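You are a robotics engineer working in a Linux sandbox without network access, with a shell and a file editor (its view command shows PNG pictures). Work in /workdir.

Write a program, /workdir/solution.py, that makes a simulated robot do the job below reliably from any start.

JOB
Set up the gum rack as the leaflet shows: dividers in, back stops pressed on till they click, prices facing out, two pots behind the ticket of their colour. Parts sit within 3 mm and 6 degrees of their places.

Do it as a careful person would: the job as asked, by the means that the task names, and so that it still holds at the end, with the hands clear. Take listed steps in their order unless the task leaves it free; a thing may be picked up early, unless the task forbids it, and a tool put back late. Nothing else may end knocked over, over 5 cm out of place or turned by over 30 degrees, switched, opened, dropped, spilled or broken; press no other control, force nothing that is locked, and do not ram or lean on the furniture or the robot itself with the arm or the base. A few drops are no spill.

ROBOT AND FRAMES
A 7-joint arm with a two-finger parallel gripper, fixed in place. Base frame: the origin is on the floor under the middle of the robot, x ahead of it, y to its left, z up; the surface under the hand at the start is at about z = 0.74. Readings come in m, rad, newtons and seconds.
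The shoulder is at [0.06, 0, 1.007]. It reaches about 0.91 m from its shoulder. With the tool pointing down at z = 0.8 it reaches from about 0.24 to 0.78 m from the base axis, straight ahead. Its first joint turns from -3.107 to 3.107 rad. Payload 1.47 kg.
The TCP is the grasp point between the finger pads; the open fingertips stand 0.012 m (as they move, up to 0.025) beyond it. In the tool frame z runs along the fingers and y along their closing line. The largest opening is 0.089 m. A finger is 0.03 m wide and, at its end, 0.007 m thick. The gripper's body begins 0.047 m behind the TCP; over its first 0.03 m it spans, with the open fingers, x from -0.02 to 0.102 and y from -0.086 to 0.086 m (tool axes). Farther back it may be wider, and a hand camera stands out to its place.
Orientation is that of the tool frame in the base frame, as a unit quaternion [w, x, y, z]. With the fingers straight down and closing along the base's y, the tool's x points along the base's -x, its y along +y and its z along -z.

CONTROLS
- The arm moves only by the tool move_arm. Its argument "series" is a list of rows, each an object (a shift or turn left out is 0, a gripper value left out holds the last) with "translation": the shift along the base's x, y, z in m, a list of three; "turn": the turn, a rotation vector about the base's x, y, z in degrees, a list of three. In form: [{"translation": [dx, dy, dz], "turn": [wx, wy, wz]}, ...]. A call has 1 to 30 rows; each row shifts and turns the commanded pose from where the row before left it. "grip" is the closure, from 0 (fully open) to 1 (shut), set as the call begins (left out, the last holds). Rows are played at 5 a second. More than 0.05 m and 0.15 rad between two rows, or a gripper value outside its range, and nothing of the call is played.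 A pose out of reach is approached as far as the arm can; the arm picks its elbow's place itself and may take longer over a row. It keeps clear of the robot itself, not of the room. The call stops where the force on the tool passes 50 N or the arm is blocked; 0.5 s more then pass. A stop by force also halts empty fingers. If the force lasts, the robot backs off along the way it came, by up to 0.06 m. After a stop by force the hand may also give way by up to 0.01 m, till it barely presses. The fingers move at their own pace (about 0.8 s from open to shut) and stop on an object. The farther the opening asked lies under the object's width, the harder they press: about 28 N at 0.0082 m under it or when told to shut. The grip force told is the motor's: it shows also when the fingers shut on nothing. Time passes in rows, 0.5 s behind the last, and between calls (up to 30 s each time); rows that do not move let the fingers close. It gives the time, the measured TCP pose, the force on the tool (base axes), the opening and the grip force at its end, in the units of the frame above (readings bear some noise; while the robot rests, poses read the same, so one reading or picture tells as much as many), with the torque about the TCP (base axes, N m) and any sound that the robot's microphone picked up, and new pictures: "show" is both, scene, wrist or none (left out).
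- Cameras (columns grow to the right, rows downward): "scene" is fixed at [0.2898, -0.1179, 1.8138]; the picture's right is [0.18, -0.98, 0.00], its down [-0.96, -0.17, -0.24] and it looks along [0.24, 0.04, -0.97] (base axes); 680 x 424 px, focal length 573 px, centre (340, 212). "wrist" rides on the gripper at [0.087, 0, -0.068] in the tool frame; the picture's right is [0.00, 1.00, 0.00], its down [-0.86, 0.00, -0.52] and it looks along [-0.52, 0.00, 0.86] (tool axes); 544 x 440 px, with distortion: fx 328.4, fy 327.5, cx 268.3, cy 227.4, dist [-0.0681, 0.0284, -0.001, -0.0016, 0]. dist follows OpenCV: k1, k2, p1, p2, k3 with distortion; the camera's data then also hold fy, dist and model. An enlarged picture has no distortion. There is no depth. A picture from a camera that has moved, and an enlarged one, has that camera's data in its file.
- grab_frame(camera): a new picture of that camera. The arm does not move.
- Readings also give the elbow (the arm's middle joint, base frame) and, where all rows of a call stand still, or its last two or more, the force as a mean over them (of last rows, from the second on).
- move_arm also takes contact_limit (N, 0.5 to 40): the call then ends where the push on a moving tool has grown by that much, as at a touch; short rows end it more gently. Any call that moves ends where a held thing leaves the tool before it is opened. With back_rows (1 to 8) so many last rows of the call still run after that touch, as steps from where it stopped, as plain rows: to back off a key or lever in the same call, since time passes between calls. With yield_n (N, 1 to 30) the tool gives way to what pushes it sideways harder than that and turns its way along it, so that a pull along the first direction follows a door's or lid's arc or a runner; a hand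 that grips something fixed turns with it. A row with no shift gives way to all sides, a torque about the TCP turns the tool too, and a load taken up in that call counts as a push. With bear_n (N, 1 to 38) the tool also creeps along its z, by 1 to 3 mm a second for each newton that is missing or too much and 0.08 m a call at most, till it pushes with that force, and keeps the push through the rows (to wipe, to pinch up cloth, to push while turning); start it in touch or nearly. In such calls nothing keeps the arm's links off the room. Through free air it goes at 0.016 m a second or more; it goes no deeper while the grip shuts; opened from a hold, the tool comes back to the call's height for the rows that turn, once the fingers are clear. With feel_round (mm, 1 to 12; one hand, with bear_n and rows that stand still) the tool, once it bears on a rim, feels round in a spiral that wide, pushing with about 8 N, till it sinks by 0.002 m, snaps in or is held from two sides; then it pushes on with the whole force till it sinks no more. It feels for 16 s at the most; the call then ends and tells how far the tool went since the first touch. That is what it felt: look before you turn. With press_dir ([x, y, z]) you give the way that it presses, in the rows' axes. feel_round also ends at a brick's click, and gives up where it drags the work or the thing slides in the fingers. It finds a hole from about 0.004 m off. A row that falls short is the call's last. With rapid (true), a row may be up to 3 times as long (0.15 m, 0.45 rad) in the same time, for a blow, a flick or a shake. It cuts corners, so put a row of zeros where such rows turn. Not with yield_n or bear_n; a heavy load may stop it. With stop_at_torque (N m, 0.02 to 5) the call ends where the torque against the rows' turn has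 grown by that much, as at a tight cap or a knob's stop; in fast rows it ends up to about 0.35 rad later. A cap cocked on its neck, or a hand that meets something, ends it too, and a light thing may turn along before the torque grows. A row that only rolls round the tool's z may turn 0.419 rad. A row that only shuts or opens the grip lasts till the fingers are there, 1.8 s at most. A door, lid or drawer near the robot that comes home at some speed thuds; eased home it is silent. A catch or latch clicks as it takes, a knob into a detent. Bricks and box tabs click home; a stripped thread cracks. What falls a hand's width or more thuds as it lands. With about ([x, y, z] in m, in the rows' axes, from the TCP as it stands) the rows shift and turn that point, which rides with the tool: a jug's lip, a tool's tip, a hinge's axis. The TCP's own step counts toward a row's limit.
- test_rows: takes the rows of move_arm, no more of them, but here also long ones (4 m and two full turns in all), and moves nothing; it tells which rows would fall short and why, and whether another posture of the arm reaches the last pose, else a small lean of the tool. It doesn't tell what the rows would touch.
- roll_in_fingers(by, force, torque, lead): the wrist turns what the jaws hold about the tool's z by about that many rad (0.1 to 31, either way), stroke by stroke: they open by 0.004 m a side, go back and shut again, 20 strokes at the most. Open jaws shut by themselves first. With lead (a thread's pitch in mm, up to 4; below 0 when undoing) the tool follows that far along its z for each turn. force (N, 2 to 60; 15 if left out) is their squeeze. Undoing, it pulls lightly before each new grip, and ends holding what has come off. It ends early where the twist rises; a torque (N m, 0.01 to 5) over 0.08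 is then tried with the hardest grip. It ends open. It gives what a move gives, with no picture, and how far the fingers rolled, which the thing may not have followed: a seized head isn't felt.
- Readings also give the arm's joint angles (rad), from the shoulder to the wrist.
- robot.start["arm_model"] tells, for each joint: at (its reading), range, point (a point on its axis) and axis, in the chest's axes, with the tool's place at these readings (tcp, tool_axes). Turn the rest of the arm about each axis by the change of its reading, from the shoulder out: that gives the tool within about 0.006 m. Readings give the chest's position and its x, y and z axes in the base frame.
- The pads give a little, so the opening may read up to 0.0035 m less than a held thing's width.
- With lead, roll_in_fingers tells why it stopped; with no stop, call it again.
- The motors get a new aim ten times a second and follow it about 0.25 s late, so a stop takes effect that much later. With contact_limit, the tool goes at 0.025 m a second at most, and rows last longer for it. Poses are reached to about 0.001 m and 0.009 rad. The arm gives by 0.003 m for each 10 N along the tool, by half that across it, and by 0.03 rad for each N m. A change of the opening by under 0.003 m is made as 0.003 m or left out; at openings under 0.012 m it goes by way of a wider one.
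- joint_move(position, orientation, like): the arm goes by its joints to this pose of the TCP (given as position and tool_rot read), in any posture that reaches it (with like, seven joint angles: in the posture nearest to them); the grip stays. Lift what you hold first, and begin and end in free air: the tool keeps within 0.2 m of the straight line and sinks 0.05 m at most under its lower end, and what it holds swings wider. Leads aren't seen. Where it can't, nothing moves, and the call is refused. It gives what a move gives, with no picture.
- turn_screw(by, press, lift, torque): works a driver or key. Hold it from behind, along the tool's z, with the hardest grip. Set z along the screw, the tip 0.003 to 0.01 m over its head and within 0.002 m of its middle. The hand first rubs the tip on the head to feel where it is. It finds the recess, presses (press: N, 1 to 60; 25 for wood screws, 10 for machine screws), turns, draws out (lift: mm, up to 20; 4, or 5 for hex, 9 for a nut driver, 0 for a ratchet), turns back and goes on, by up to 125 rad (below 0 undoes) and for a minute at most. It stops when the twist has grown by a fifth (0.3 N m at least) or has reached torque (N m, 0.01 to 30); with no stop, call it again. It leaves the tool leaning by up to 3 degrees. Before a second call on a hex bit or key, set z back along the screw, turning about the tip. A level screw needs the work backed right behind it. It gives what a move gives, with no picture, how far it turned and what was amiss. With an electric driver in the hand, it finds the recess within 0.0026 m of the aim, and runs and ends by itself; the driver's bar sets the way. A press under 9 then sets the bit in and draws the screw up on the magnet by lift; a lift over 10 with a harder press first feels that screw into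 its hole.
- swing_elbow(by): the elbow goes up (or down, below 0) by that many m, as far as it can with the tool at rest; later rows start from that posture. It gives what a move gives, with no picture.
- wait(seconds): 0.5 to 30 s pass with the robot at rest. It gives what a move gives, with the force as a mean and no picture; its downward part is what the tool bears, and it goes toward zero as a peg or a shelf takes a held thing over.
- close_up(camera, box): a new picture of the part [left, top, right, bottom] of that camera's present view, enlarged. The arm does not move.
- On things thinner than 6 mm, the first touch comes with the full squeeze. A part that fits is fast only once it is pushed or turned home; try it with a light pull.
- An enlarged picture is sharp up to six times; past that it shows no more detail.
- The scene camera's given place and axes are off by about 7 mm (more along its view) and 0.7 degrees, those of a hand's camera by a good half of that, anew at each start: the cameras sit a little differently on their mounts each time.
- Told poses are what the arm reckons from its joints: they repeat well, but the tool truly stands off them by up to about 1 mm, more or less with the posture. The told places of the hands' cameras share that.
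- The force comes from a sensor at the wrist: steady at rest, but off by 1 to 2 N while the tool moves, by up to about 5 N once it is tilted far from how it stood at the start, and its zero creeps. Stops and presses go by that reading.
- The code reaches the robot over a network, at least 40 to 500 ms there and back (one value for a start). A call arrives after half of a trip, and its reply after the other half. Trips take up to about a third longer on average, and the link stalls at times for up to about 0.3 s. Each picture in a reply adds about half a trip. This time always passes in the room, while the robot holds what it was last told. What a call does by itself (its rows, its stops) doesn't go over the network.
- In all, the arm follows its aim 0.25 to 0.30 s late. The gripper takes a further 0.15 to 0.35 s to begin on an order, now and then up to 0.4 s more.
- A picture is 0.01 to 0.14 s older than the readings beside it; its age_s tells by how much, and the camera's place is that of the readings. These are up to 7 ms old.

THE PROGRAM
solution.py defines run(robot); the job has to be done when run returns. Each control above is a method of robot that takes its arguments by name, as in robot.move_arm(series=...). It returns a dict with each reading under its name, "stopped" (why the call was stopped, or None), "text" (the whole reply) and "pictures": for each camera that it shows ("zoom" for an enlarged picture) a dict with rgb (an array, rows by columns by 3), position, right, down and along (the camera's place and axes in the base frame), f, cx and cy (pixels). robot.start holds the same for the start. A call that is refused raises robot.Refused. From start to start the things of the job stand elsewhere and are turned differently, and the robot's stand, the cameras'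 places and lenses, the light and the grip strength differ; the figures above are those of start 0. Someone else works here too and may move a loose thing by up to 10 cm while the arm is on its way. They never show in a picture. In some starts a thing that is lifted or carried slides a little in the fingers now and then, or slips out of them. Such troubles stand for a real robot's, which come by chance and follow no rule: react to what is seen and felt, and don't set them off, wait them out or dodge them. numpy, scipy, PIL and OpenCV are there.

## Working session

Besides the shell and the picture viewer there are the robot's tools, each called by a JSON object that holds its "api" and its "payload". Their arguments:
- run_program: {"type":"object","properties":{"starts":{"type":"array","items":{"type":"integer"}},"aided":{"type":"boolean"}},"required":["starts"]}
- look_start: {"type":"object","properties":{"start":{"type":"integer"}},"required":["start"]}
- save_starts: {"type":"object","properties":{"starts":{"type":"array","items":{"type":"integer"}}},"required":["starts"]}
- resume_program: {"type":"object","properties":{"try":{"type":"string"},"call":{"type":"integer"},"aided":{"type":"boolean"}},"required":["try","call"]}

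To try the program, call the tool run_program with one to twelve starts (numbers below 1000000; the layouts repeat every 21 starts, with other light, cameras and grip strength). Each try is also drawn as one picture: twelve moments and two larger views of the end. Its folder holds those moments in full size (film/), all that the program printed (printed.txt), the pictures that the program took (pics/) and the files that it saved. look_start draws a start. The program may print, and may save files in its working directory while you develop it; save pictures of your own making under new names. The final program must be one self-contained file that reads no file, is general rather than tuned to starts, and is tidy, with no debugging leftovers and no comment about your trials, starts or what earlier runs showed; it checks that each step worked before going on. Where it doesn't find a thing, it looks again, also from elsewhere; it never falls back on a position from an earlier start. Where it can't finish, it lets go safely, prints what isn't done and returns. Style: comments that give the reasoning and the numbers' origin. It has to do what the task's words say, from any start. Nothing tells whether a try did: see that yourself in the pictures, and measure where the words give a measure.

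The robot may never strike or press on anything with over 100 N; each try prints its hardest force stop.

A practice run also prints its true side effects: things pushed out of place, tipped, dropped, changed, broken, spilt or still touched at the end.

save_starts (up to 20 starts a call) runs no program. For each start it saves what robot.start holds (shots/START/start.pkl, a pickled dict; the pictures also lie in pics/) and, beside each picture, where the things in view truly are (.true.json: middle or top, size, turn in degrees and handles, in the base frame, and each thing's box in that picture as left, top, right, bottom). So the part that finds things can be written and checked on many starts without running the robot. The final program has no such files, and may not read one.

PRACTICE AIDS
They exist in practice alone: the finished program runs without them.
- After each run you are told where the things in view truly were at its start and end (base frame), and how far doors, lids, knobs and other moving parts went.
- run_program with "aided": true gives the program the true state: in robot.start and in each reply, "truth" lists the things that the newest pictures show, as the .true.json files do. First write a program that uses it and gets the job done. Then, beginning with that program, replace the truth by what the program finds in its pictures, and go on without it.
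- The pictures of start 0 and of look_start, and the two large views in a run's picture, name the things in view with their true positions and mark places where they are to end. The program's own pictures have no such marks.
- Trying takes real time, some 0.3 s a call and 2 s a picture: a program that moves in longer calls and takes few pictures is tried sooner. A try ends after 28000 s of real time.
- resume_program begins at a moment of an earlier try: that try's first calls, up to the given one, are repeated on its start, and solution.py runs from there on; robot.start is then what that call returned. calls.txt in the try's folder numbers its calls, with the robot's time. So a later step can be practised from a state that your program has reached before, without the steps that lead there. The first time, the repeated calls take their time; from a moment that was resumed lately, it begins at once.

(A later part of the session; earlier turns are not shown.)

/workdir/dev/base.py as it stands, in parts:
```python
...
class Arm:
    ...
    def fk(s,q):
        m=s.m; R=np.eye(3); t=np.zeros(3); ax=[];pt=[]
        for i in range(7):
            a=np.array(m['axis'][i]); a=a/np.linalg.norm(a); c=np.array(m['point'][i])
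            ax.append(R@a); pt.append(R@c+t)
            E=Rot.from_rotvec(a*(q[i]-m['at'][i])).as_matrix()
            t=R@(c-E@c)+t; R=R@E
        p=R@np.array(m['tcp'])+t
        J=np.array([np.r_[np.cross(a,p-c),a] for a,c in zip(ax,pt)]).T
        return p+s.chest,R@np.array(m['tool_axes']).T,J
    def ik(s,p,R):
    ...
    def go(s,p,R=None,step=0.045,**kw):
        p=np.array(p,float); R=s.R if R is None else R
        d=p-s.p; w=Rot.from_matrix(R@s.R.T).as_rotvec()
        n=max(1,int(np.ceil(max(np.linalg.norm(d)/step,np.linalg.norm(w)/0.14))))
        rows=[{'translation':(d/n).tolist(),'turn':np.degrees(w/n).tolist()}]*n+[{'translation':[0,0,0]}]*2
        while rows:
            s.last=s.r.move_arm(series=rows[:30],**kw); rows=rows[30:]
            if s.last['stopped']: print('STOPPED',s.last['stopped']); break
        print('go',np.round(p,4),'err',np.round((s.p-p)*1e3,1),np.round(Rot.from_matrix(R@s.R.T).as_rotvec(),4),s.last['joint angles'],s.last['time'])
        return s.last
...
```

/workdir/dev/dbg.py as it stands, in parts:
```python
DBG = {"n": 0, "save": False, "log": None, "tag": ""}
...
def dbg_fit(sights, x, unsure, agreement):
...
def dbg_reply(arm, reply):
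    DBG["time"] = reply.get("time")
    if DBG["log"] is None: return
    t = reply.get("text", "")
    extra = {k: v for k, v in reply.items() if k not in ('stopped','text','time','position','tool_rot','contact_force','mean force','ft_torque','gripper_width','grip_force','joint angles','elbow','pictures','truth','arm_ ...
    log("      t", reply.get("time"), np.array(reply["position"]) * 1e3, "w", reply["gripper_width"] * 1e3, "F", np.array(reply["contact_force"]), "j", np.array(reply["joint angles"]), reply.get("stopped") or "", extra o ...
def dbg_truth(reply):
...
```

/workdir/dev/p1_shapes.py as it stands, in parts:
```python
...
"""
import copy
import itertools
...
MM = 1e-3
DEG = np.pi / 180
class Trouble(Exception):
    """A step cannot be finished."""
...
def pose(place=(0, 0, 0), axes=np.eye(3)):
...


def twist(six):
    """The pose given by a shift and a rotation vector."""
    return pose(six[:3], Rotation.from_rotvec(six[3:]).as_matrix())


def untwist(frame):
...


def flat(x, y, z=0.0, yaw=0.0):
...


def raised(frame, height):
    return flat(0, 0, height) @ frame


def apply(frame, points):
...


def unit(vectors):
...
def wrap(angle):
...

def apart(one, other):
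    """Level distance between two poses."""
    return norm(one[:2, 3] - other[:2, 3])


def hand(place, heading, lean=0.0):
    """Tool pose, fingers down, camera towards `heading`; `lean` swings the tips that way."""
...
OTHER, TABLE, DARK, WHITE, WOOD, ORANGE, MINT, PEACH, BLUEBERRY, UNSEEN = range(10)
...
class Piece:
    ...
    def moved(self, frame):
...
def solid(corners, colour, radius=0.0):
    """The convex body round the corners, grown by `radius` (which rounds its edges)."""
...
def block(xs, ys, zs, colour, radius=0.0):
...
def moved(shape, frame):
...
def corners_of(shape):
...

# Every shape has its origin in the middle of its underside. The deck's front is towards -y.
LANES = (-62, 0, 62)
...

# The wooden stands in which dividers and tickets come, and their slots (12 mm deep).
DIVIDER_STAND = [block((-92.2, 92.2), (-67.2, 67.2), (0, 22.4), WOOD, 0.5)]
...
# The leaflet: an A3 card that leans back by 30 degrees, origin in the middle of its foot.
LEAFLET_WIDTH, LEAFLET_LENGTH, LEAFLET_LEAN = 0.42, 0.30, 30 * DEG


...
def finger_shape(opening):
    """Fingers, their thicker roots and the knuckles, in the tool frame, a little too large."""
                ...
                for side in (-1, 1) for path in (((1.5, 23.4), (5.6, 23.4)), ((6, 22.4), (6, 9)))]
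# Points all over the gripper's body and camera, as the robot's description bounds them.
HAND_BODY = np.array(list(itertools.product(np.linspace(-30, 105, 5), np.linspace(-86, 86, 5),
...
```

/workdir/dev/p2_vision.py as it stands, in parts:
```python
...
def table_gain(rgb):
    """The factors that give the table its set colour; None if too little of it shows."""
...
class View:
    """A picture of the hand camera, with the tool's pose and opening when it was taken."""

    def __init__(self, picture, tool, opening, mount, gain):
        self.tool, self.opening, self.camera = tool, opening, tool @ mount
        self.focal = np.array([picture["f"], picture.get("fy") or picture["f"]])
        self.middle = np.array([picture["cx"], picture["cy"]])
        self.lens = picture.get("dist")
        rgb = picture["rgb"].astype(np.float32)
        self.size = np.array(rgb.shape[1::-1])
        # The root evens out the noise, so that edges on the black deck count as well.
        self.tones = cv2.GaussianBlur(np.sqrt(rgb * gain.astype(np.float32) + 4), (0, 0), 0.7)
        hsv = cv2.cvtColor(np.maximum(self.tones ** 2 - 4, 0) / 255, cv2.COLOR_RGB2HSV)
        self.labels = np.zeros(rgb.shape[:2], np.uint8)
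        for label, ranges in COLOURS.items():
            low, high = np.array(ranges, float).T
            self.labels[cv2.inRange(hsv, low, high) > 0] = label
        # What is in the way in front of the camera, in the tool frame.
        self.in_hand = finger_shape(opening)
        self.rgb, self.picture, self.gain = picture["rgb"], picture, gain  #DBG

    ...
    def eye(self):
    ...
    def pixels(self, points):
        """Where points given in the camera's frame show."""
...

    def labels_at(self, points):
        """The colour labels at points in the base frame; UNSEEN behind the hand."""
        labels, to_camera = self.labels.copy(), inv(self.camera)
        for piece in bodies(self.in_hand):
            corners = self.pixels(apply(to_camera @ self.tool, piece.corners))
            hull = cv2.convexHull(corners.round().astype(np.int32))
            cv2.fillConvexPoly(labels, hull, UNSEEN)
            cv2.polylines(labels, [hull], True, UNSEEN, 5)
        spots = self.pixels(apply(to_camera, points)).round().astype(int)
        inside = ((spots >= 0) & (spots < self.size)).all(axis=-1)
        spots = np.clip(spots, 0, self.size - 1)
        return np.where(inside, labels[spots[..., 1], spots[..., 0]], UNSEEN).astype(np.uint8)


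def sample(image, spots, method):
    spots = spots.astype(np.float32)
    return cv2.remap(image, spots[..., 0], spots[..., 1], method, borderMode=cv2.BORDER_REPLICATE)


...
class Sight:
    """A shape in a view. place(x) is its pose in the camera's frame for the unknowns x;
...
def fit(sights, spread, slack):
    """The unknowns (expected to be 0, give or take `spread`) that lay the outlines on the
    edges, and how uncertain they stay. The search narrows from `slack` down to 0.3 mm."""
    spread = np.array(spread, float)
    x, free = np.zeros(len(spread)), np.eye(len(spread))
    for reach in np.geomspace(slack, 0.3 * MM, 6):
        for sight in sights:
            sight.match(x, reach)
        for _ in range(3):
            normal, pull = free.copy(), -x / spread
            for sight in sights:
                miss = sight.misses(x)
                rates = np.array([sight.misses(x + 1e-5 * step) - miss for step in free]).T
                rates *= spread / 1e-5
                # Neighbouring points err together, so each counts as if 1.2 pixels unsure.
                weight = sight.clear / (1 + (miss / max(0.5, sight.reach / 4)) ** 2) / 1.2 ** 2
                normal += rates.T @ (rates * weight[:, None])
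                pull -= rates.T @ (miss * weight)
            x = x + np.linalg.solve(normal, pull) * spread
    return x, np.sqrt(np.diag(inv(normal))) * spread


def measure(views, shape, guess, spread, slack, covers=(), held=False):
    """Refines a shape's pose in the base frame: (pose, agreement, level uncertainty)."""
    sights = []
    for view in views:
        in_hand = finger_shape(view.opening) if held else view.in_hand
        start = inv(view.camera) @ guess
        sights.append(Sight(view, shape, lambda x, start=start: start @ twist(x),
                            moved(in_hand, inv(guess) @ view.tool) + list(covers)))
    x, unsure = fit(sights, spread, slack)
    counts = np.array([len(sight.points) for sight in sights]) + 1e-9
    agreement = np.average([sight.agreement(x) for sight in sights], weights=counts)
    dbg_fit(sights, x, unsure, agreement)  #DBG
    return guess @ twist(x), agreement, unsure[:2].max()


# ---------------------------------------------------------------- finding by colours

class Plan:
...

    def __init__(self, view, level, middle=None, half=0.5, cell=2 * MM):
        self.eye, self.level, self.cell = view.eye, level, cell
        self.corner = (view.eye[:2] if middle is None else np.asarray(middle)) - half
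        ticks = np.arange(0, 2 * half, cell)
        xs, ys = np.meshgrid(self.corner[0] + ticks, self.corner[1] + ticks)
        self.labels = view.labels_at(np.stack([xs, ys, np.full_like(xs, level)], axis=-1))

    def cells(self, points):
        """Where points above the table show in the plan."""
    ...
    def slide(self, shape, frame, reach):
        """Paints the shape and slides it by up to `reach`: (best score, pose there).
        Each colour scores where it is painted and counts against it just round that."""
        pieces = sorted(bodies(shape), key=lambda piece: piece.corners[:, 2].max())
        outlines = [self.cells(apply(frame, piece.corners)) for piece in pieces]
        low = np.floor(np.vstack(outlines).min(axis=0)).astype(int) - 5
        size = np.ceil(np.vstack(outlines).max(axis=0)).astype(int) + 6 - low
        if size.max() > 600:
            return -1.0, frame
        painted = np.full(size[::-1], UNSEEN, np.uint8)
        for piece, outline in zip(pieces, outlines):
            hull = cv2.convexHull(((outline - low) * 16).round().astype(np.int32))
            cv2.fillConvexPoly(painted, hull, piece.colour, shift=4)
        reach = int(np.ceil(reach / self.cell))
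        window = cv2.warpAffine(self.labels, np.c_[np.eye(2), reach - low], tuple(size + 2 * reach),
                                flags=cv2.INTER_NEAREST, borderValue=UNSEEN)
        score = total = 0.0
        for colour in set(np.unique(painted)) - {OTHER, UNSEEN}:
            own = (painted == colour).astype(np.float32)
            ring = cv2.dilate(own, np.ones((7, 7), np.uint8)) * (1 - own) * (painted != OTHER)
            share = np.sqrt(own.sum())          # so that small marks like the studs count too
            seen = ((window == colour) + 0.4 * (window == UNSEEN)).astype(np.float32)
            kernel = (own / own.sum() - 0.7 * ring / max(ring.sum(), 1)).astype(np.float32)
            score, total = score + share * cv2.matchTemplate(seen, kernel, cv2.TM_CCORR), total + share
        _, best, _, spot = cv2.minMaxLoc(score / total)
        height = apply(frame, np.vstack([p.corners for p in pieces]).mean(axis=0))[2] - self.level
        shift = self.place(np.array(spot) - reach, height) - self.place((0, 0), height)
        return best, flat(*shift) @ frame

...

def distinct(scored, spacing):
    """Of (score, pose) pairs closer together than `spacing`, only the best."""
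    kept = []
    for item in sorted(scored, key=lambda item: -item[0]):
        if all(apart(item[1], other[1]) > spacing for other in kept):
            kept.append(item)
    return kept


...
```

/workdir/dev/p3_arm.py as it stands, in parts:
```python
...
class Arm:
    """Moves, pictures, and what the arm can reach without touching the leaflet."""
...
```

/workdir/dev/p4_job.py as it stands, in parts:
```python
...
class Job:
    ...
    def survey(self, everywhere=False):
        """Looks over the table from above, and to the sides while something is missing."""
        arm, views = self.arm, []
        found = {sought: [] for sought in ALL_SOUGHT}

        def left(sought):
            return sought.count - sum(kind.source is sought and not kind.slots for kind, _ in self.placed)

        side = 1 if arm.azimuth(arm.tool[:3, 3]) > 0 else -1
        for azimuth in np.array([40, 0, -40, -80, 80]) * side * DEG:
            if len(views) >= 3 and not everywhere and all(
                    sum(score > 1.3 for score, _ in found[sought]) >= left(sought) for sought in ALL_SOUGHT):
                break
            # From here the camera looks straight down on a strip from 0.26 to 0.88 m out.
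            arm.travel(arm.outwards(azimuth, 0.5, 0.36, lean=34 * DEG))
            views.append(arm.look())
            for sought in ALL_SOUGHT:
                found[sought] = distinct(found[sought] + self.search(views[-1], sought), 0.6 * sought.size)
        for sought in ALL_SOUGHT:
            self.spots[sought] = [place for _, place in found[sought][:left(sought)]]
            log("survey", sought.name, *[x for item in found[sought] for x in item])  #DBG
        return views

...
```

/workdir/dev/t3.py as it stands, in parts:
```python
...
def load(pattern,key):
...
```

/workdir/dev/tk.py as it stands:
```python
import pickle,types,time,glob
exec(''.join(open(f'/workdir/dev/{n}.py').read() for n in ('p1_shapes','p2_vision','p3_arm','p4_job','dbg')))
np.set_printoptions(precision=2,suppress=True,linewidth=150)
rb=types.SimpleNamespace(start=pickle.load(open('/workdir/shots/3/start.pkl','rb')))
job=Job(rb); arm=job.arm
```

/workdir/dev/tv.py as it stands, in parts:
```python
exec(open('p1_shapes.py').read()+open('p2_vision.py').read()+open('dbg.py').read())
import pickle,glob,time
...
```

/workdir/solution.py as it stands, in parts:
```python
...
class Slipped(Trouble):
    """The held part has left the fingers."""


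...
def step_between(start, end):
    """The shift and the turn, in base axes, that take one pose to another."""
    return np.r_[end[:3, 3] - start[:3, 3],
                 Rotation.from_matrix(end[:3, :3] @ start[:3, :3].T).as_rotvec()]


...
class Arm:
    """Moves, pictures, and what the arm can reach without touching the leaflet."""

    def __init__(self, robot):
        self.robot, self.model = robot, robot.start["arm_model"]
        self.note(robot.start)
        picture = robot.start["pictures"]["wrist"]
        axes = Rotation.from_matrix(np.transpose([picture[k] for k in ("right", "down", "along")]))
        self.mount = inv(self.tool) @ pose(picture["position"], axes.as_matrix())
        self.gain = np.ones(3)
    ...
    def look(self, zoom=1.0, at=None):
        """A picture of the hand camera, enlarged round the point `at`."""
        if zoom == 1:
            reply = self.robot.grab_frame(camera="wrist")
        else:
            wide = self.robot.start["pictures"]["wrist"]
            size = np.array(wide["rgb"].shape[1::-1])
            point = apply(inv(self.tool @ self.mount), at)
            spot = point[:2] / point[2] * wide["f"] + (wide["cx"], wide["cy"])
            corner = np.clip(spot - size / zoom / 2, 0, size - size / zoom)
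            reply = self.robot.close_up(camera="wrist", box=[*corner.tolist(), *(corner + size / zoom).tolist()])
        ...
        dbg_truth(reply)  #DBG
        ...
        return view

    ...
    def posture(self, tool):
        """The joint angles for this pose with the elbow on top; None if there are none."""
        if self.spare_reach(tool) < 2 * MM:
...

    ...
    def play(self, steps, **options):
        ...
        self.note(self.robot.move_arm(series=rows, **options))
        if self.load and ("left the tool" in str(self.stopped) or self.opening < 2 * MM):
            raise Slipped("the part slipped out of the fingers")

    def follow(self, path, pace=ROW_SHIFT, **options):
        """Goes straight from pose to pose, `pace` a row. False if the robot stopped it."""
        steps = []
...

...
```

View /workdir/runs/011_start31/fit110.jpg

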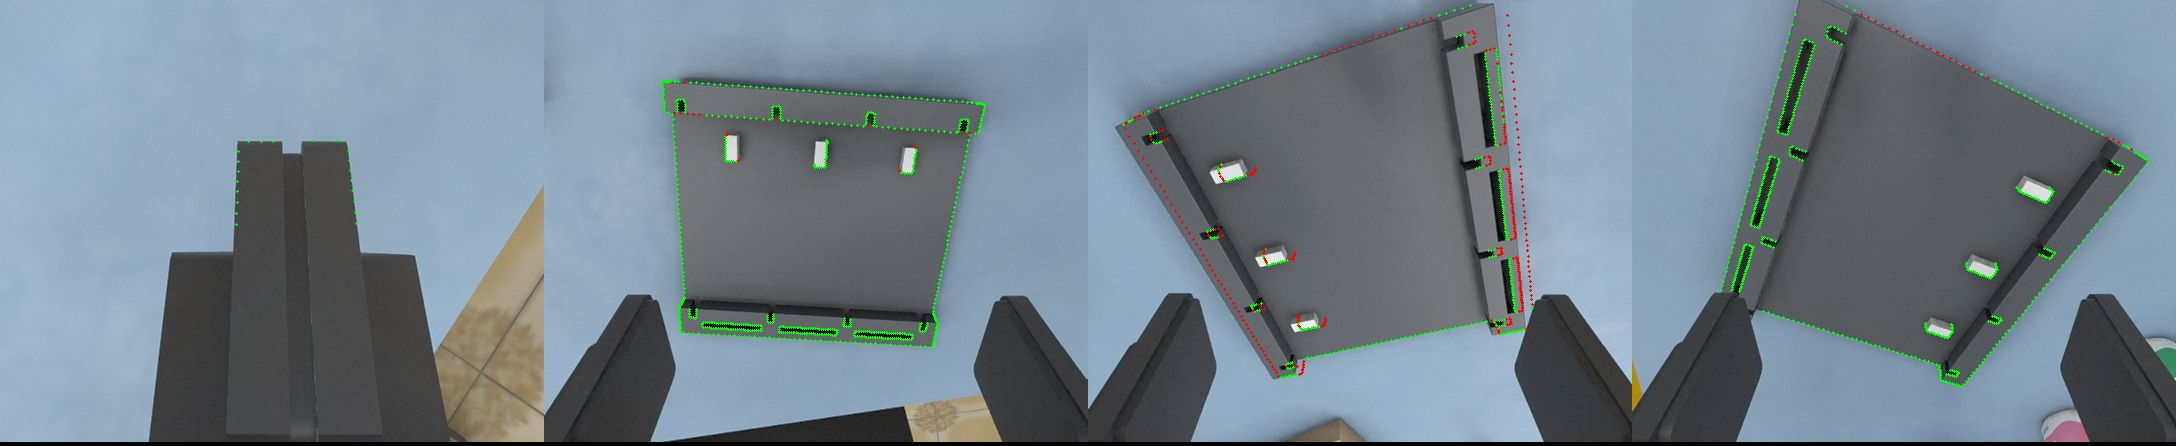

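```bash
cd /workdir/dev; export OMP_NUM_THREADS=1 OPENBLAS_NUM_THREADS=1; cat > t5.py <<'E'
exec(open('tk.py').read())
for s in (0,3,9):
    st=pickle.load(open(f'/workdir/shots/{s}/start.pkl','rb')); a=Arm(types.SimpleNamespace(start=st)); m=a.model
    print(s,a.span,a.hand_length,a.shoulder,m['at'])
np.set_printoptions(precision=3)
print(np.c_[m['point'],m['axis']],m['tcp'])
E
python3 t5.py; awk '/^      t /{gsub(/[][]/,""); j4=$16; if(j4<1.2)print FILENAME,$3,$4,$5,"j",$13,$14,$15,$16,$17,$18}' ../runs/01[01]*/log.txt | sort -k9,9n | awk 'NR%12==1' | head -12; grep -h "joints allow\|out of reach" -o ../runs/011*/log.txt | sort | uniq -c
```

```text
0 0.6487326955817373 0.25825562917388656 [ 0.06 -0.    1.01] [-0.98716, -0.31521, 0.00262, 2.2787, 0.00087, 1.18054, 2.15688]
3 0.6488113079527155 0.2582129741124562 [0.06 0.   1.01] [-0.88296, -0.1309, -0.02199, 2.00538, -0.00314, 1.26728, 2.23786]
9 0.6487875804292753 0.2582037567503617 [0.06 0.   1.01] [1.5036, -0.63739, -1.11928, 1.87623, -0.56322, 1.57568, -2.66826]
[[ 0.06   0.     0.     0.     0.     1.   ]
 [ 0.06   0.     0.    -0.998  0.067  0.   ]
 [ 0.048 -0.174  0.235 -0.04  -0.594  0.804]
 [ 0.097 -0.159  0.249 -0.387  0.751  0.535]
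 [ 0.42  -0.04   0.317  0.891  0.455  0.006]
 [ 0.42  -0.04   0.317 -0.455  0.891  0.002]
 [ 0.488 -0.005  0.22   0.     0.002 -1.   ]] [0.4879, -0.0052, 0.0699]
../runs/011_start29/log.txt 605.60 293.70 878.90 j -2.59 -1.34 1.81 0.42 -1.59 -1.54
../runs/011_start29/log.txt 604.20 293.70 881.30 j -2.57 -1.29 2.00 0.48 -1.78 -1.50
../runs/011_start29/log.txt 604.90 293.40 878.40 j -2.56 -1.32 1.88 0.49 -1.67 -1.52
../runs/011_start29/log.txt 602.90 293.50 876.00 j -2.54 -1.31 1.90 0.53 -1.69 -1.51
     56 out of reach
```

```bash
cd /workdir/dev; export OMP_NUM_THREADS=1 OPENBLAS_NUM_THREADS=1; ls ../runs/011_start28/pics | sed -n '1,4p'; python3 - <<'E'
exec(open('tk.py').read())
import json
best=[]
for run,tk in (('011_start28',flat(.464,-.199,.7513,-25*DEG)),('011_start23',flat(.2,-.247,.7513,-137*DEG)),('010_start1',flat(.435,-.161,.7513,-18.5*DEG))):
  fs=sorted(glob.glob(f'../runs/{run}/pics/*wrist.json'))
  for f in fs[int(len(fs)*.68):]:
    c=json.load(open(f)); cam=pose(c['position'],np.transpose([c['right'],c['down'],c['along']]))
    e=apply(inv(tk),cam[:3,3])-(0,0,.03); p=apply(inv(cam),apply(tk,(0,0,.03)))
    if abs(p[0]/p[2])<.7 and abs(p[1]/p[2])<.55: best.append((unit(e)[1]/norm(e)**.5,f,tk,cam,c))
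best.sort(key=lambda t:t[0]); out=[]
for _,f,tk,cam,c in best[:3]:
    im=cv2.imread(f[:-5]+'.png'); v=View(dict(c,rgb=im),cam,.08,np.eye(4),np.ones(3))
    xs,zs=np.meshgrid(np.arange(-30,30,.15),np.arange(55,-2,-.15)); P=np.stack([xs,xs*0-2,zs],-1)*MM
    o=sample(im,v.pixels(apply(inv(cam)@tk,P)),cv2.INTER_CUBIC).copy()
    for z in range(0,51,10): cv2.line(o,(0,int((55-z)/.15)),(25,int((55-z)/.15)),(0,255,255),1)
    out.append(o); print(f,_)
cv2.imwrite('/tmp/m.png',np.hstack(out))
E
```

```text
000_scene.json
000_scene.png
000_wrist.json
000_wrist.png
../runs/010_start1/pics/401_wrist.json -1.361803515024588
../runs/011_start28/pics/364_wrist.json -0.9549177821011091
../runs/010_start1/pics/399_wrist.json -0.811316614097968
```

View /tmp/m.png

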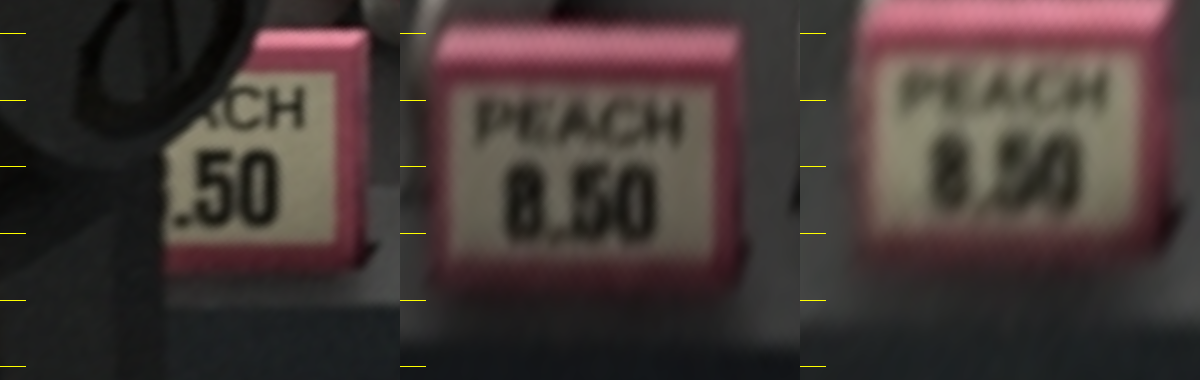

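```bash
cd /workdir/dev; mkdir -p old; cp p*.py dbg.py old/; cat > ed.py <<'E'
def sub(f,a,b):
    s=open(f).read(); assert s.count(a)==1,(f,a,s.count(a)); open(f,'w').write(s.replace(a,b))
def between(f,a,b,new):
    s=open(f).read(); i=s.index(a); j=s.index(b,i) if b else len(s); open(f,'w').write(s[:i]+new+s[j:])
E
python3 - <<'E'
from ed import *
f='p1_shapes.py'
sub(f,'return pose(six[:3], Rotation.from_rotvec(six[3:]).as_matrix())','return pose(six[:3], cv2.Rodrigues(np.array(six[3:], float))[0])')
sub(f,'''def raised(frame''','''def tipped(x=0, y=0, z=0):
    """A turn given as a rotation vector in degrees."""
    return twist(np.array([0, 0, 0, x, y, z]) * DEG)


def raised(frame''')
sub(f,'''def apart(one''','''def tilt_of(frame):
    """The angle between a frame's z and the upright."""
    return np.arccos(np.clip(frame[2, 2], -1, 1))


def apart(one''')
sub(f,'''# Every shape has its origin''','''def middle_of(shape):
    """The middle of the box round a shape."""
    corners = corners_of(shape)
    return (corners.min(axis=0) + corners.max(axis=0)) / 2


def heights(shape, frame):
    """The z of a shape's lowest and of its highest point."""
    spans = [apply(frame, piece.corners)[:, 2] + sign * piece.radius
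             for piece in bodies(shape) for sign in (-1, 1)]
    return min(map(np.min, spans)), max(map(np.max, spans))


def gap(shape, points):
    """About how near the points come to the shape; below 0 if one is inside."""
    return min((points @ piece.planes[:, :3].T + piece.planes[:, 3]).max(axis=1).min(initial=1)
               - piece.radius for piece in bodies(shape))


def edge_points(shape, spacing):
    """Points along a shape's edges, thinned out to about this spacing."""
    points = np.vstack([piece.points for piece in bodies(shape)])
    return points[np.unique((points / spacing).round(), axis=0, return_index=True)[1]]


class Clutter:
    """What stands on the table, for telling how much room a move leaves."""

    def __init__(self, pieces):
        self.pieces, self.points = pieces, edge_points(pieces, 3 * MM)

    def room(self, shape, frame):
        return min(gap(shape, apply(inv(frame), self.points)),
                   gap(self.pieces, apply(frame, corners_of(shape))))


# Every shape has its origin''')
sub(f,'''LEAFLET_WIDTH, LEAFLET_LENGTH, LEAFLET_LEAN = 0.42, 0.30, 30 * DEG
''','''# All under and behind it counts as solid.
LEAFLET_LEAN = 30 * DEG
LEAFLET = [solid([(x, y, z) for x in (-210, 210)
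                  for y, z in ((0, 0), (150, 260), (300, 260), (300, 0))], WHITE)]
''')
sub(f,'''# The wooden stands''','''LABEL_HALF, LABEL_FOOT, LABEL_TOP = 20, 17, 42.5                       # a ticket's price label

# The wooden stands''')
between(f,'# Points all over the gripper',None,'''# The gripper's body, its camera and the arm's last link, as the robot's description bounds them.
HAND_BODY = [block((-25, 25), (-86, 86), (-77, -47), DARK),
             block((0, 105), (-35, 35), (-125, -47), DARK),
             solid([(50 * np.cos(a), 50 * np.sin(a), z)
                    for a in np.arange(0, 360, 30) * DEG for z in (-77, -300)], DARK)]
''')

f='p2_vision.py'
between(f,'        # What is in the way in front','        self.rgb, self.picture','''        # What is in the way in front of the camera, in the tool frame, and where that shows.
        self.in_hand = finger_shape(opening) + list(load)
        self.blanked = self.blank(self.labels, moved(self.in_hand, tool))
''')
sub(f,'opening, mount, gain):','opening, mount, gain, load=()):')
between(f,'    def labels_at(','def sample(','''    def blank(self, labels, shape):
        """A copy of the labels with UNSEEN wherever a shape in the base frame shows."""
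        labels, to_camera = labels.copy(), inv(self.camera)
        for piece in bodies(shape):
            points = apply(to_camera, np.vstack([piece.corners, piece.points]))
            points = points[points[:, 2] > 0.01]
            if len(points):
                hull = cv2.convexHull(self.pixels(points).round().astype(np.int32))
                cv2.fillConvexPoly(labels, hull, UNSEEN)
                cv2.polylines(labels, [hull], True, UNSEEN, 7)
        return labels

    def labels_at(self, points, ignoring=()):
        """The colour labels at points in the base frame; UNSEEN behind the hand, and where
        the pieces to be ignored show."""
        labels = self.blank(self.blanked, ignoring)
        spots = self.pixels(apply(inv(self.camera), points)).round().astype(int)
        inside = ((spots >= 0) & (spots < self.size)).all(axis=-1)
        spots = np.clip(spots, 0, self.size - 1)
        return np.where(inside, labels[spots[..., 1], spots[..., 0]], UNSEEN).astype(np.uint8)


''')
between(f,'def measure(','# ---------------------------------------------------------------- finding','''def measure(views, shape, guess, spread, slack, covers=(), about=None):
    """Refines a shape's pose and returns it with its agreement. `spread` tells how far it
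    may shift and turn in the frame `about`, by default its own. All is in the base frame."""
    about = guess if about is None else about
    shape, sights = moved(shape, inv(about) @ guess), []
    for view in views:
        start = inv(view.camera) @ about
        sights.append(Sight(view, shape, lambda x, start=start: start @ twist(x),
                            moved(moved(view.in_hand, view.tool) + list(covers), inv(about))))
    x = fit(sights, spread, slack)
    counts = np.array([len(sight.points) for sight in sights]) + 1e-9
    agreement = np.average([sight.agreement(x) for sight in sights], weights=counts)
    dbg_fit(sights, x, agreement)  #DBG
    return about @ twist(x) @ inv(about) @ guess, agreement


''')
sub(f,'''edges, and how uncertain they stay. The search narrows from `slack` down to 0.3 mm."""''','''edges. The search narrows from `slack` down to 0.3 mm."""''')
sub(f,"return x, np.sqrt(np.diag(inv(normal))) * spread","return x")
sub(f,"half=0.5, cell=2 * MM):","half=0.5, cell=2 * MM, ignoring=()):")
sub(f,"""        self.labels = view.labels_at(np.stack([xs, ys, np.full_like(xs, level)], axis=-1))
""","""        self.labels = view.labels_at(np.dstack([xs, ys, np.full_like(xs, level)]), ignoring)
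""")
between(f,'        pieces = sorted(bodies(shape), key','        low = np.floor','''        pieces = sorted(bodies(shape), key=lambda piece: (piece.corners @ frame[2, :3]).max())
        outlines = [self.cells(apply(frame, piece.corners)) for piece in pieces]
''')
sub(f,'''def distinct(scored''','''    def patches(self, colour, bridge):
        """The x, y of each patch of a colour on the table, after bridging gaps such as print.
        The least area is that of a ticket seen edge on."""
        kernel = np.ones((int(bridge / self.cell) | 1,) * 2, np.uint8)
        mask = cv2.morphologyEx((self.labels == colour).astype(np.uint8), cv2.MORPH_CLOSE, kernel)
        table = cv2.morphologyEx((self.labels == TABLE).astype(np.uint8), cv2.MORPH_OPEN,
                                 np.ones((5, 5)))
        if not table.any():
            return []
        self.labels[mask > 0] = colour
        top = cv2.convexHull(cv2.findNonZero(table))
        _, _, stats, middles = cv2.connectedComponentsWithStats(mask)
        return [self.corner + middle * self.cell
                for area, middle in zip(stats[1:, cv2.CC_STAT_AREA], middles[1:])
                if area * self.cell ** 2 > 150 * MM ** 2
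                and cv2.pointPolygonTest(top, tuple(middle), False) > 0]


def crossing(plans, points):
    """Where the lines from the plans' eyes through the points come nearest to each other,
    and by how much they miss. A slight pull towards the points copes with parallel lines."""
    across = [np.eye(3) * 1.001 - np.outer(*[unit(point - plan.eye)] * 2)
              for plan, point in zip(plans, points)]
    place = np.linalg.solve(sum(across), sum(a @ point for a, point in zip(across, points)))
    return place, np.mean([norm(a @ (place - point)) for a, point in zip(across, points)])


# Ways to lie, 20 to 30 degrees apart; they include lying on each side of a box.
ATTITUDES = [tipped(z=yaw) @ tipped(y=pitch) @ tipped(x=roll) for yaw in range(0, 360, 20)
             for pitch in range(-90, 91, 30) for roll in range(0, 360 if abs(pitch) < 90 else 1, 30)]


def attitudes(plans, shape, centre):
    """The likeliest (score, pose) of a shape that lies anyhow with its middle near `centre`."""
    middle, corners = middle_of(shape), corners_of(shape)

    def tried(turn, centre, reach):
        slid = [plan.slide(shape, pose(centre) @ turn @ pose(-middle), reach) for plan in plans]
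        centre, miss = crossing(plans, [apply(frame, middle) for _, frame in slid])
        sunk = plans[0].level - centre[2] - apply(turn, corners - middle)[:, 2].min()
        return np.mean([score for score, _ in slid]) - 15 * miss - 10 * max(0, sunk), turn, centre

    # Turns that give the same set of corners look the same, and are tried once.
    turns = {np.sort((apply(turn, corners - middle) @ (1, 2.7, 7.3) / MM).round()).tobytes(): turn
             for turn in ATTITUDES}
    found = []
    for best in sorted((tried(turn, centre, 24 * MM) for turn in turns.values()),
                       key=lambda item: -item[0])[:10]:
        for angle in (8, 8, 4, 2):
            for step in np.vstack([np.eye(3), -np.eye(3)]) * angle:
                best = max(best, tried(tipped(*step) @ best[1], best[2], 8 * MM),
                           key=lambda item: item[0])
        found.append((best[0], pose(best[2]) @ best[1] @ pose(-middle)))
    return found


def distinct(scored''')
s=open(f).read().replace("> 0.35]\n\n\n    def patches","> 0.35]\n\n    def patches"); open(f,'w').write(s)
E
cat > p3_arm.py <<'E'


# ---------------------------------------------------------------- the arm

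# The arm's aim moves on a grid: millimetres, and 0.009 rad about each base axis.
GRID = np.array([MM, MM, MM, 0.009, 0.009, 0.009])
ROW_SHIFT, ROW_TURN = 0.04, 0.14            # a little under the limits of a row
STILL = np.zeros(6)
FULL_OPENING = 0.089
TOUCH = 5                                   # N; clear of the 2 N that moving adds to the reading
HEADROOM = 0.105                            # the filled rack is 92 mm high
HAND_POINTS = edge_points(finger_shape(0.04) + HAND_BODY, 15 * MM)
HAND_CORNERS = corners_of(finger_shape(0.02) + HAND_BODY)


class Slipped(Trouble):
    """The held part has left the fingers."""


def heading_of(tool):
    return np.arctan2(tool[1, 1], tool[0, 1]) + np.pi / 2


def lean_of(tool):
    return np.pi - tilt_of(tool)


def step_between(start, end):
    """The shift and the turn, in base axes, that take one pose to another."""
    return np.r_[end[:3, 3] - start[:3, 3],
                 Rotation.from_matrix(end[:3, :3] @ start[:3, :3].T).as_rotvec()]


def stepped(start, step):
    return pose(start[:3, 3]) @ twist(step) @ pose(axes=start[:3, :3])


def shortfall(have, want):
    """A cost that grows from 0 to 1 as a margin shrinks from what is wanted to nothing."""
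    return max(0.0, 1 - have / want) ** 2


def easiest(options, strain):
    """Of (cost, option) pairs the option with the least cost and strain together, or None."""
    best, chosen = np.inf, None
    for cost, option in sorted(options, key=lambda pair: pair[0]):
        if cost >= best:
            break
        total = cost + strain(option)
        if total < best:
            best, chosen = total, option
    return chosen


class Arm:
    """Moves, pictures, and what the arm can reach without touching the leaflet."""

    def __init__(self, robot):
        self.robot, self.model = robot, robot.start["arm_model"]
        self.sounds = ""
        self.note(robot.start)
        picture = robot.start["pictures"]["wrist"]
        axes = Rotation.from_matrix(np.transpose([picture[k] for k in ("right", "down", "along")]))
        self.mount = inv(self.tool) @ pose(picture["position"], axes.as_matrix())
        self.gain = np.ones(3)
        self.chest = np.array(robot.start["chest position"])
        shoulder, elbow, wrist = (np.array(self.model["point"][i]) for i in (1, 3, 5))
        self.shoulder = self.chest + shoulder
        self.span = norm(elbow - shoulder) + norm(wrist - elbow)
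        self.wrist = np.array(self.model["tool_axes"]) @ (wrist - self.model["tcp"])
        self.level = 0.74               # the table; calibration refines it
        self.headroom = HEADROOM
        self.leaflet = None
        self.load = []                  # the pieces of the held part, in the tool frame
        self.load_width = 0.0

    def note(self, reply):
        self.tool = pose(reply["position"],
                         Rotation.from_quat(np.roll(reply["tool_rot"], -1)).as_matrix())
        self.joints, self.opening = np.array(reply["joint angles"]), reply["gripper_width"]
        self.stopped = reply.get("stopped")
        self.sounds += str(reply.get("heard", ""))
        dbg_reply(self, reply)  #DBG

    def look(self, zoom=1.0, at=None):
        """A picture of the hand camera, enlarged round the point `at`."""
        if zoom == 1:
            reply = self.robot.grab_frame(camera="wrist")
        else:
            wide = self.robot.start["pictures"]["wrist"]
            size = np.array(wide["rgb"].shape[1::-1])
            point = apply(inv(self.tool @ self.mount), at)
            spot = point[:2] / point[2] * wide["f"] + (wide["cx"], wide["cy"])
            corner = np.clip(spot - size / zoom / 2, 0, size - size / zoom)
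            box = np.r_[corner, corner + size / zoom]
            reply = self.robot.close_up(camera="wrist", box=box.tolist())
        picture = reply["pictures"]["wrist" if zoom == 1 else "zoom"]
        dbg_truth(reply)  #DBG
        gain = table_gain(picture["rgb"])
        self.gain = self.gain if gain is None else gain
        return View(picture, self.tool, self.opening, self.mount, self.gain, self.load)

    # ---- reach

    def azimuth(self, place):
        return np.arctan2(place[1] - self.shoulder[1], place[0] - self.shoulder[0])

    def spare_reach(self, tool):
        """The wrist lies behind the TCP, and beside the tool's axis towards the shoulder."""
        x, y, z = apply(inv(tool), self.shoulder)
        return self.span - np.hypot(np.hypot(x, y) - norm(self.wrist[:2]), z - self.wrist[2])

    def outlook(self, azimuth):
        """From here the camera looks straight down on a strip from 0.26 to 0.88 m out."""
        return flat(*self.shoulder[:2], self.level, azimuth) @ hand((0.5, 0, 0.36), 0, 34 * DEG)

    def drawn_in(self, tool, by):
        angle = self.azimuth(tool[:3, 3])
        return flat(-by * np.cos(angle), -by * np.sin(angle)) @ tool

    def within_reach(self, tool):
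        for _ in range(3):
            tool = self.drawn_in(tool, max(0.0, 9 * MM - self.spare_reach(tool)))
        return tool

    def links(self, joints):
        """The tool's pose at these joint angles, a point on each joint, and its axis."""
        model, chain, points, axes = self.model, pose(self.chest), [], []
        for point, axis, change in zip(np.array(model["point"]), unit(np.array(model["axis"])),
                                       joints - model["at"]):
            points.append(apply(chain, point))
            axes.append(chain[:3, :3] @ axis)
            chain = chain @ twist([*point, *(axis * change)]) @ pose(-point)
        tool = chain @ pose(model["tcp"], np.transpose(model["tool_axes"]))
        return tool, np.array(points), np.array(axes)

    def posture(self, tool):
        """The joint angles for this pose with the elbow on top; None if there are none."""
        if self.spare_reach(tool) < 6 * MM:
            return None
        azimuth = self.azimuth(tool[:3, 3])
        joints = np.array([azimuth, 0.2, 0, 1.6, 0, 1.3, wrap(azimuth - heading_of(tool))])
        for _ in range(30):
            now, points, axes = self.links(joints)
            miss = step_between(now, tool)
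            if norm(miss) < 2e-3:
                joints[6] = wrap(joints[6])
                return joints
            rates = np.hstack([np.cross(axes, now[:3, 3] - points), axes]).T
            rates[:, 2] = 0
            change = rates.T @ np.linalg.solve(rates @ rates.T + 1e-5 * np.eye(6), miss)
            joints += change / max(1, np.abs(change).max() / 0.4)
        return None

    def clearance(self, tool, load=None):
        """How far hand and load stay from the leaflet."""
        if self.leaflet is None:
            return 1.0
        corners = [piece.corners for piece in bodies(self.load if load is None else load)]
        return gap(LEAFLET, apply(inv(self.leaflet) @ tool, np.vstack([HAND_POINTS] + corners)))

    def strain(self, tool, load=None):
        """0 for an easy pose, about 1 for each margin that is nearly used up, else infinite."""
        room = self.clearance(tool, load)
        joints = self.posture(tool) if room > 3 * MM else None
        if joints is None:
            return np.inf
        limits = np.array(self.model["range"])
        slack = np.minimum(joints - limits[:, 0], limits[:, 1] - joints)
        # The wrist is 50 mm thick, and a straight one (sixth joint at 0) turns unsteadily.
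        if slack.min() < 0.1 or joints[5] < 0.15 or \
                self.links(joints)[1][5, 2] < self.level + HEADROOM + 0.05:
            return np.inf
        return (shortfall(room, 0.03) + shortfall(self.spare_reach(tool), 0.035)
                + shortfall(slack[6], 0.8) + shortfall(joints[5], 0.5))

    # ---- moves

    def play(self, steps, **options):
        rows = [{"translation": step[:3].tolist(), "turn": (step[3:] / DEG).tolist()}
                for step in steps]
        self.note(self.robot.move_arm(series=rows, **options))
        # A back stop held by its sides may settle 3 mm on to its ribs, but no part more.
        if self.load and ("left the tool" in str(self.stopped)
                          or self.opening < max(2 * MM, self.load_width - 5 * MM)):
            raise Slipped("it slipped out of the fingers")

    def follow(self, path, pace=ROW_SHIFT, **options):
        """Goes straight from pose to pose, `pace` a row. False if the robot stopped it."""
        steps = []
        for start, end in zip([self.tool] + path, path):
            step = step_between(start, end)
            count = int(max(norm(step[:3]) / pace, norm(step[3:]) / ROW_TURN) + 0.99) or 1
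            steps += [step / count] * count
        steps.append(STILL)
        for first in range(0, len(steps), 30):
            self.play(steps[first:first + 30], **options)
            if self.stopped:
                return False
        return True

    def creep(self, goal, pace=5 * MM):
        """Goes to `goal` slowly enough to stop at a touch. False if it did."""
        return self.follow([goal], pace, contact_limit=TOUCH)

    def grip(self, opening):
        self.play([STILL], grip=float(np.clip(1 - opening / FULL_OPENING, 0, 1)))

    def aloft(self, tool):
        """The pose, raised until hand and load clear all that stands on the table."""
        corners = np.vstack([HAND_CORNERS] + [piece.corners for piece in bodies(self.load)])
        lowest = apply(tool, corners)[:, 2].min()
        return self.within_reach(raised(tool, max(0.0, self.level + self.headroom - lowest)))

    def travel(self, goal):
        """Up and across to above `goal`, turning the way that keeps the last joint in range."""
        start, end = self.aloft(self.tool), self.aloft(goal)
        joints = self.posture(end)
        if joints is None:
            raise Trouble("it is out of reach")
        # The heading is about the azimuth less the last joint's angle.
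        turn = self.azimuth(end[:3, 3]) - self.azimuth(start[:3, 3]) - joints[6] + self.joints[6]
        turn += wrap(heading_of(end) - heading_of(start) - turn)
        first, last = (untwist(inv(hand(tool[:3, 3], heading_of(tool))) @ tool)
                       for tool in (start, end))
        count = int(max(norm(step_between(start, end)[:3]) / ROW_SHIFT,
                        (abs(turn) + norm(last - first)) / ROW_TURN)) + 1
        shares = np.arange(1, count) / count
        across = [hand(start[:3, 3] * (1 - t) + end[:3, 3] * t, heading_of(start) + turn * t)
                  @ twist(first * (1 - t) + last * t) for t in shares]
        wanted = min(0.025, self.clearance(start), self.clearance(end)) - MM
        for bow in np.arange(0, 0.25, 0.03):        # bow the way towards the robot if need be
            path = [self.aloft(self.drawn_in(tool, bow * np.sin(np.pi * t) ** 0.5))
                    for tool, t in zip(across, shares)] + [end]
            if min(map(self.clearance, path)) >= wanted:
                break
        # A pose given twice is a pause, so that the lagging arm does not cut that corner.
        up = [start] * 2 if norm(step_between(self.tool, start)) > 2 * MM else []
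        if not self.follow(up + path):
            raise Trouble(f"the arm was {self.stopped}")
        if (np.abs(step_between(self.tool, end)) > 3 * GRID).any():
            self.follow([end])

    def sit_up(self, tool):
        """Goes to a pose high in the air by the joints, with the elbow on top. In straight
        moves the elbow wanders sideways, and in time the arm would end up twisted."""
        joints = self.posture(tool)
        turn = np.roll(Rotation.from_matrix(tool[:3, :3]).as_quat(), 1)
        if joints is not None:
            with contextlib.suppress(self.robot.Refused):
                self.note(self.robot.joint_move(position=tool[:3, 3].tolist(),
                                                orientation=turn.tolist(), like=joints.tolist()))

    def go_and_look(self, tool, zoom=1.0, at=None):
        self.travel(tool)
        if abs(self.joints[2]) > 0.2 and not self.load:
            self.sit_up(self.tool)
        return self.look(zoom, at)

    def view(self, target, distance=0.3, sides=(), zoom=1.0):
        """A picture with the point `target` a little above its middle, if possible taken
        well from one of the `sides` (level directions from the target)."""
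        ray = self.mount[:3, :3] @ unit(np.array([0, -0.15, 1]))
        ahead = flat(*-(self.mount[:3, 3] + distance * ray))
        options = []
        for turn, lean in itertools.product(np.arange(-150, 151, 15) * DEG,
                                            np.arange(0, 61, 10) * DEG):
            tool = hand(target, self.azimuth(target) + turn, lean) @ ahead
            cost = 0.1 * abs(turn + self.joints[6]) + 0.1 * abs(turn) + lean * (0.5 + abs(turn))
            if len(sides):
                cost += 10 * max(0.0, 0.42 - max(-np.dot(sides, tool[:3, :3] @ ray)))
            options.append((cost, tool))
        tool = easiest(options, lambda tool: self.strain(self.aloft(tool))
                       + 20 * norm(step_between(tool, self.aloft(tool))))
        if tool is None:
            raise Trouble("it cannot be looked at")
        return self.go_and_look(tool, zoom, target)
E
sed -i 's/^import copy/import contextlib\nimport copy/' p1_shapes.py
```

```text
(no output)
```

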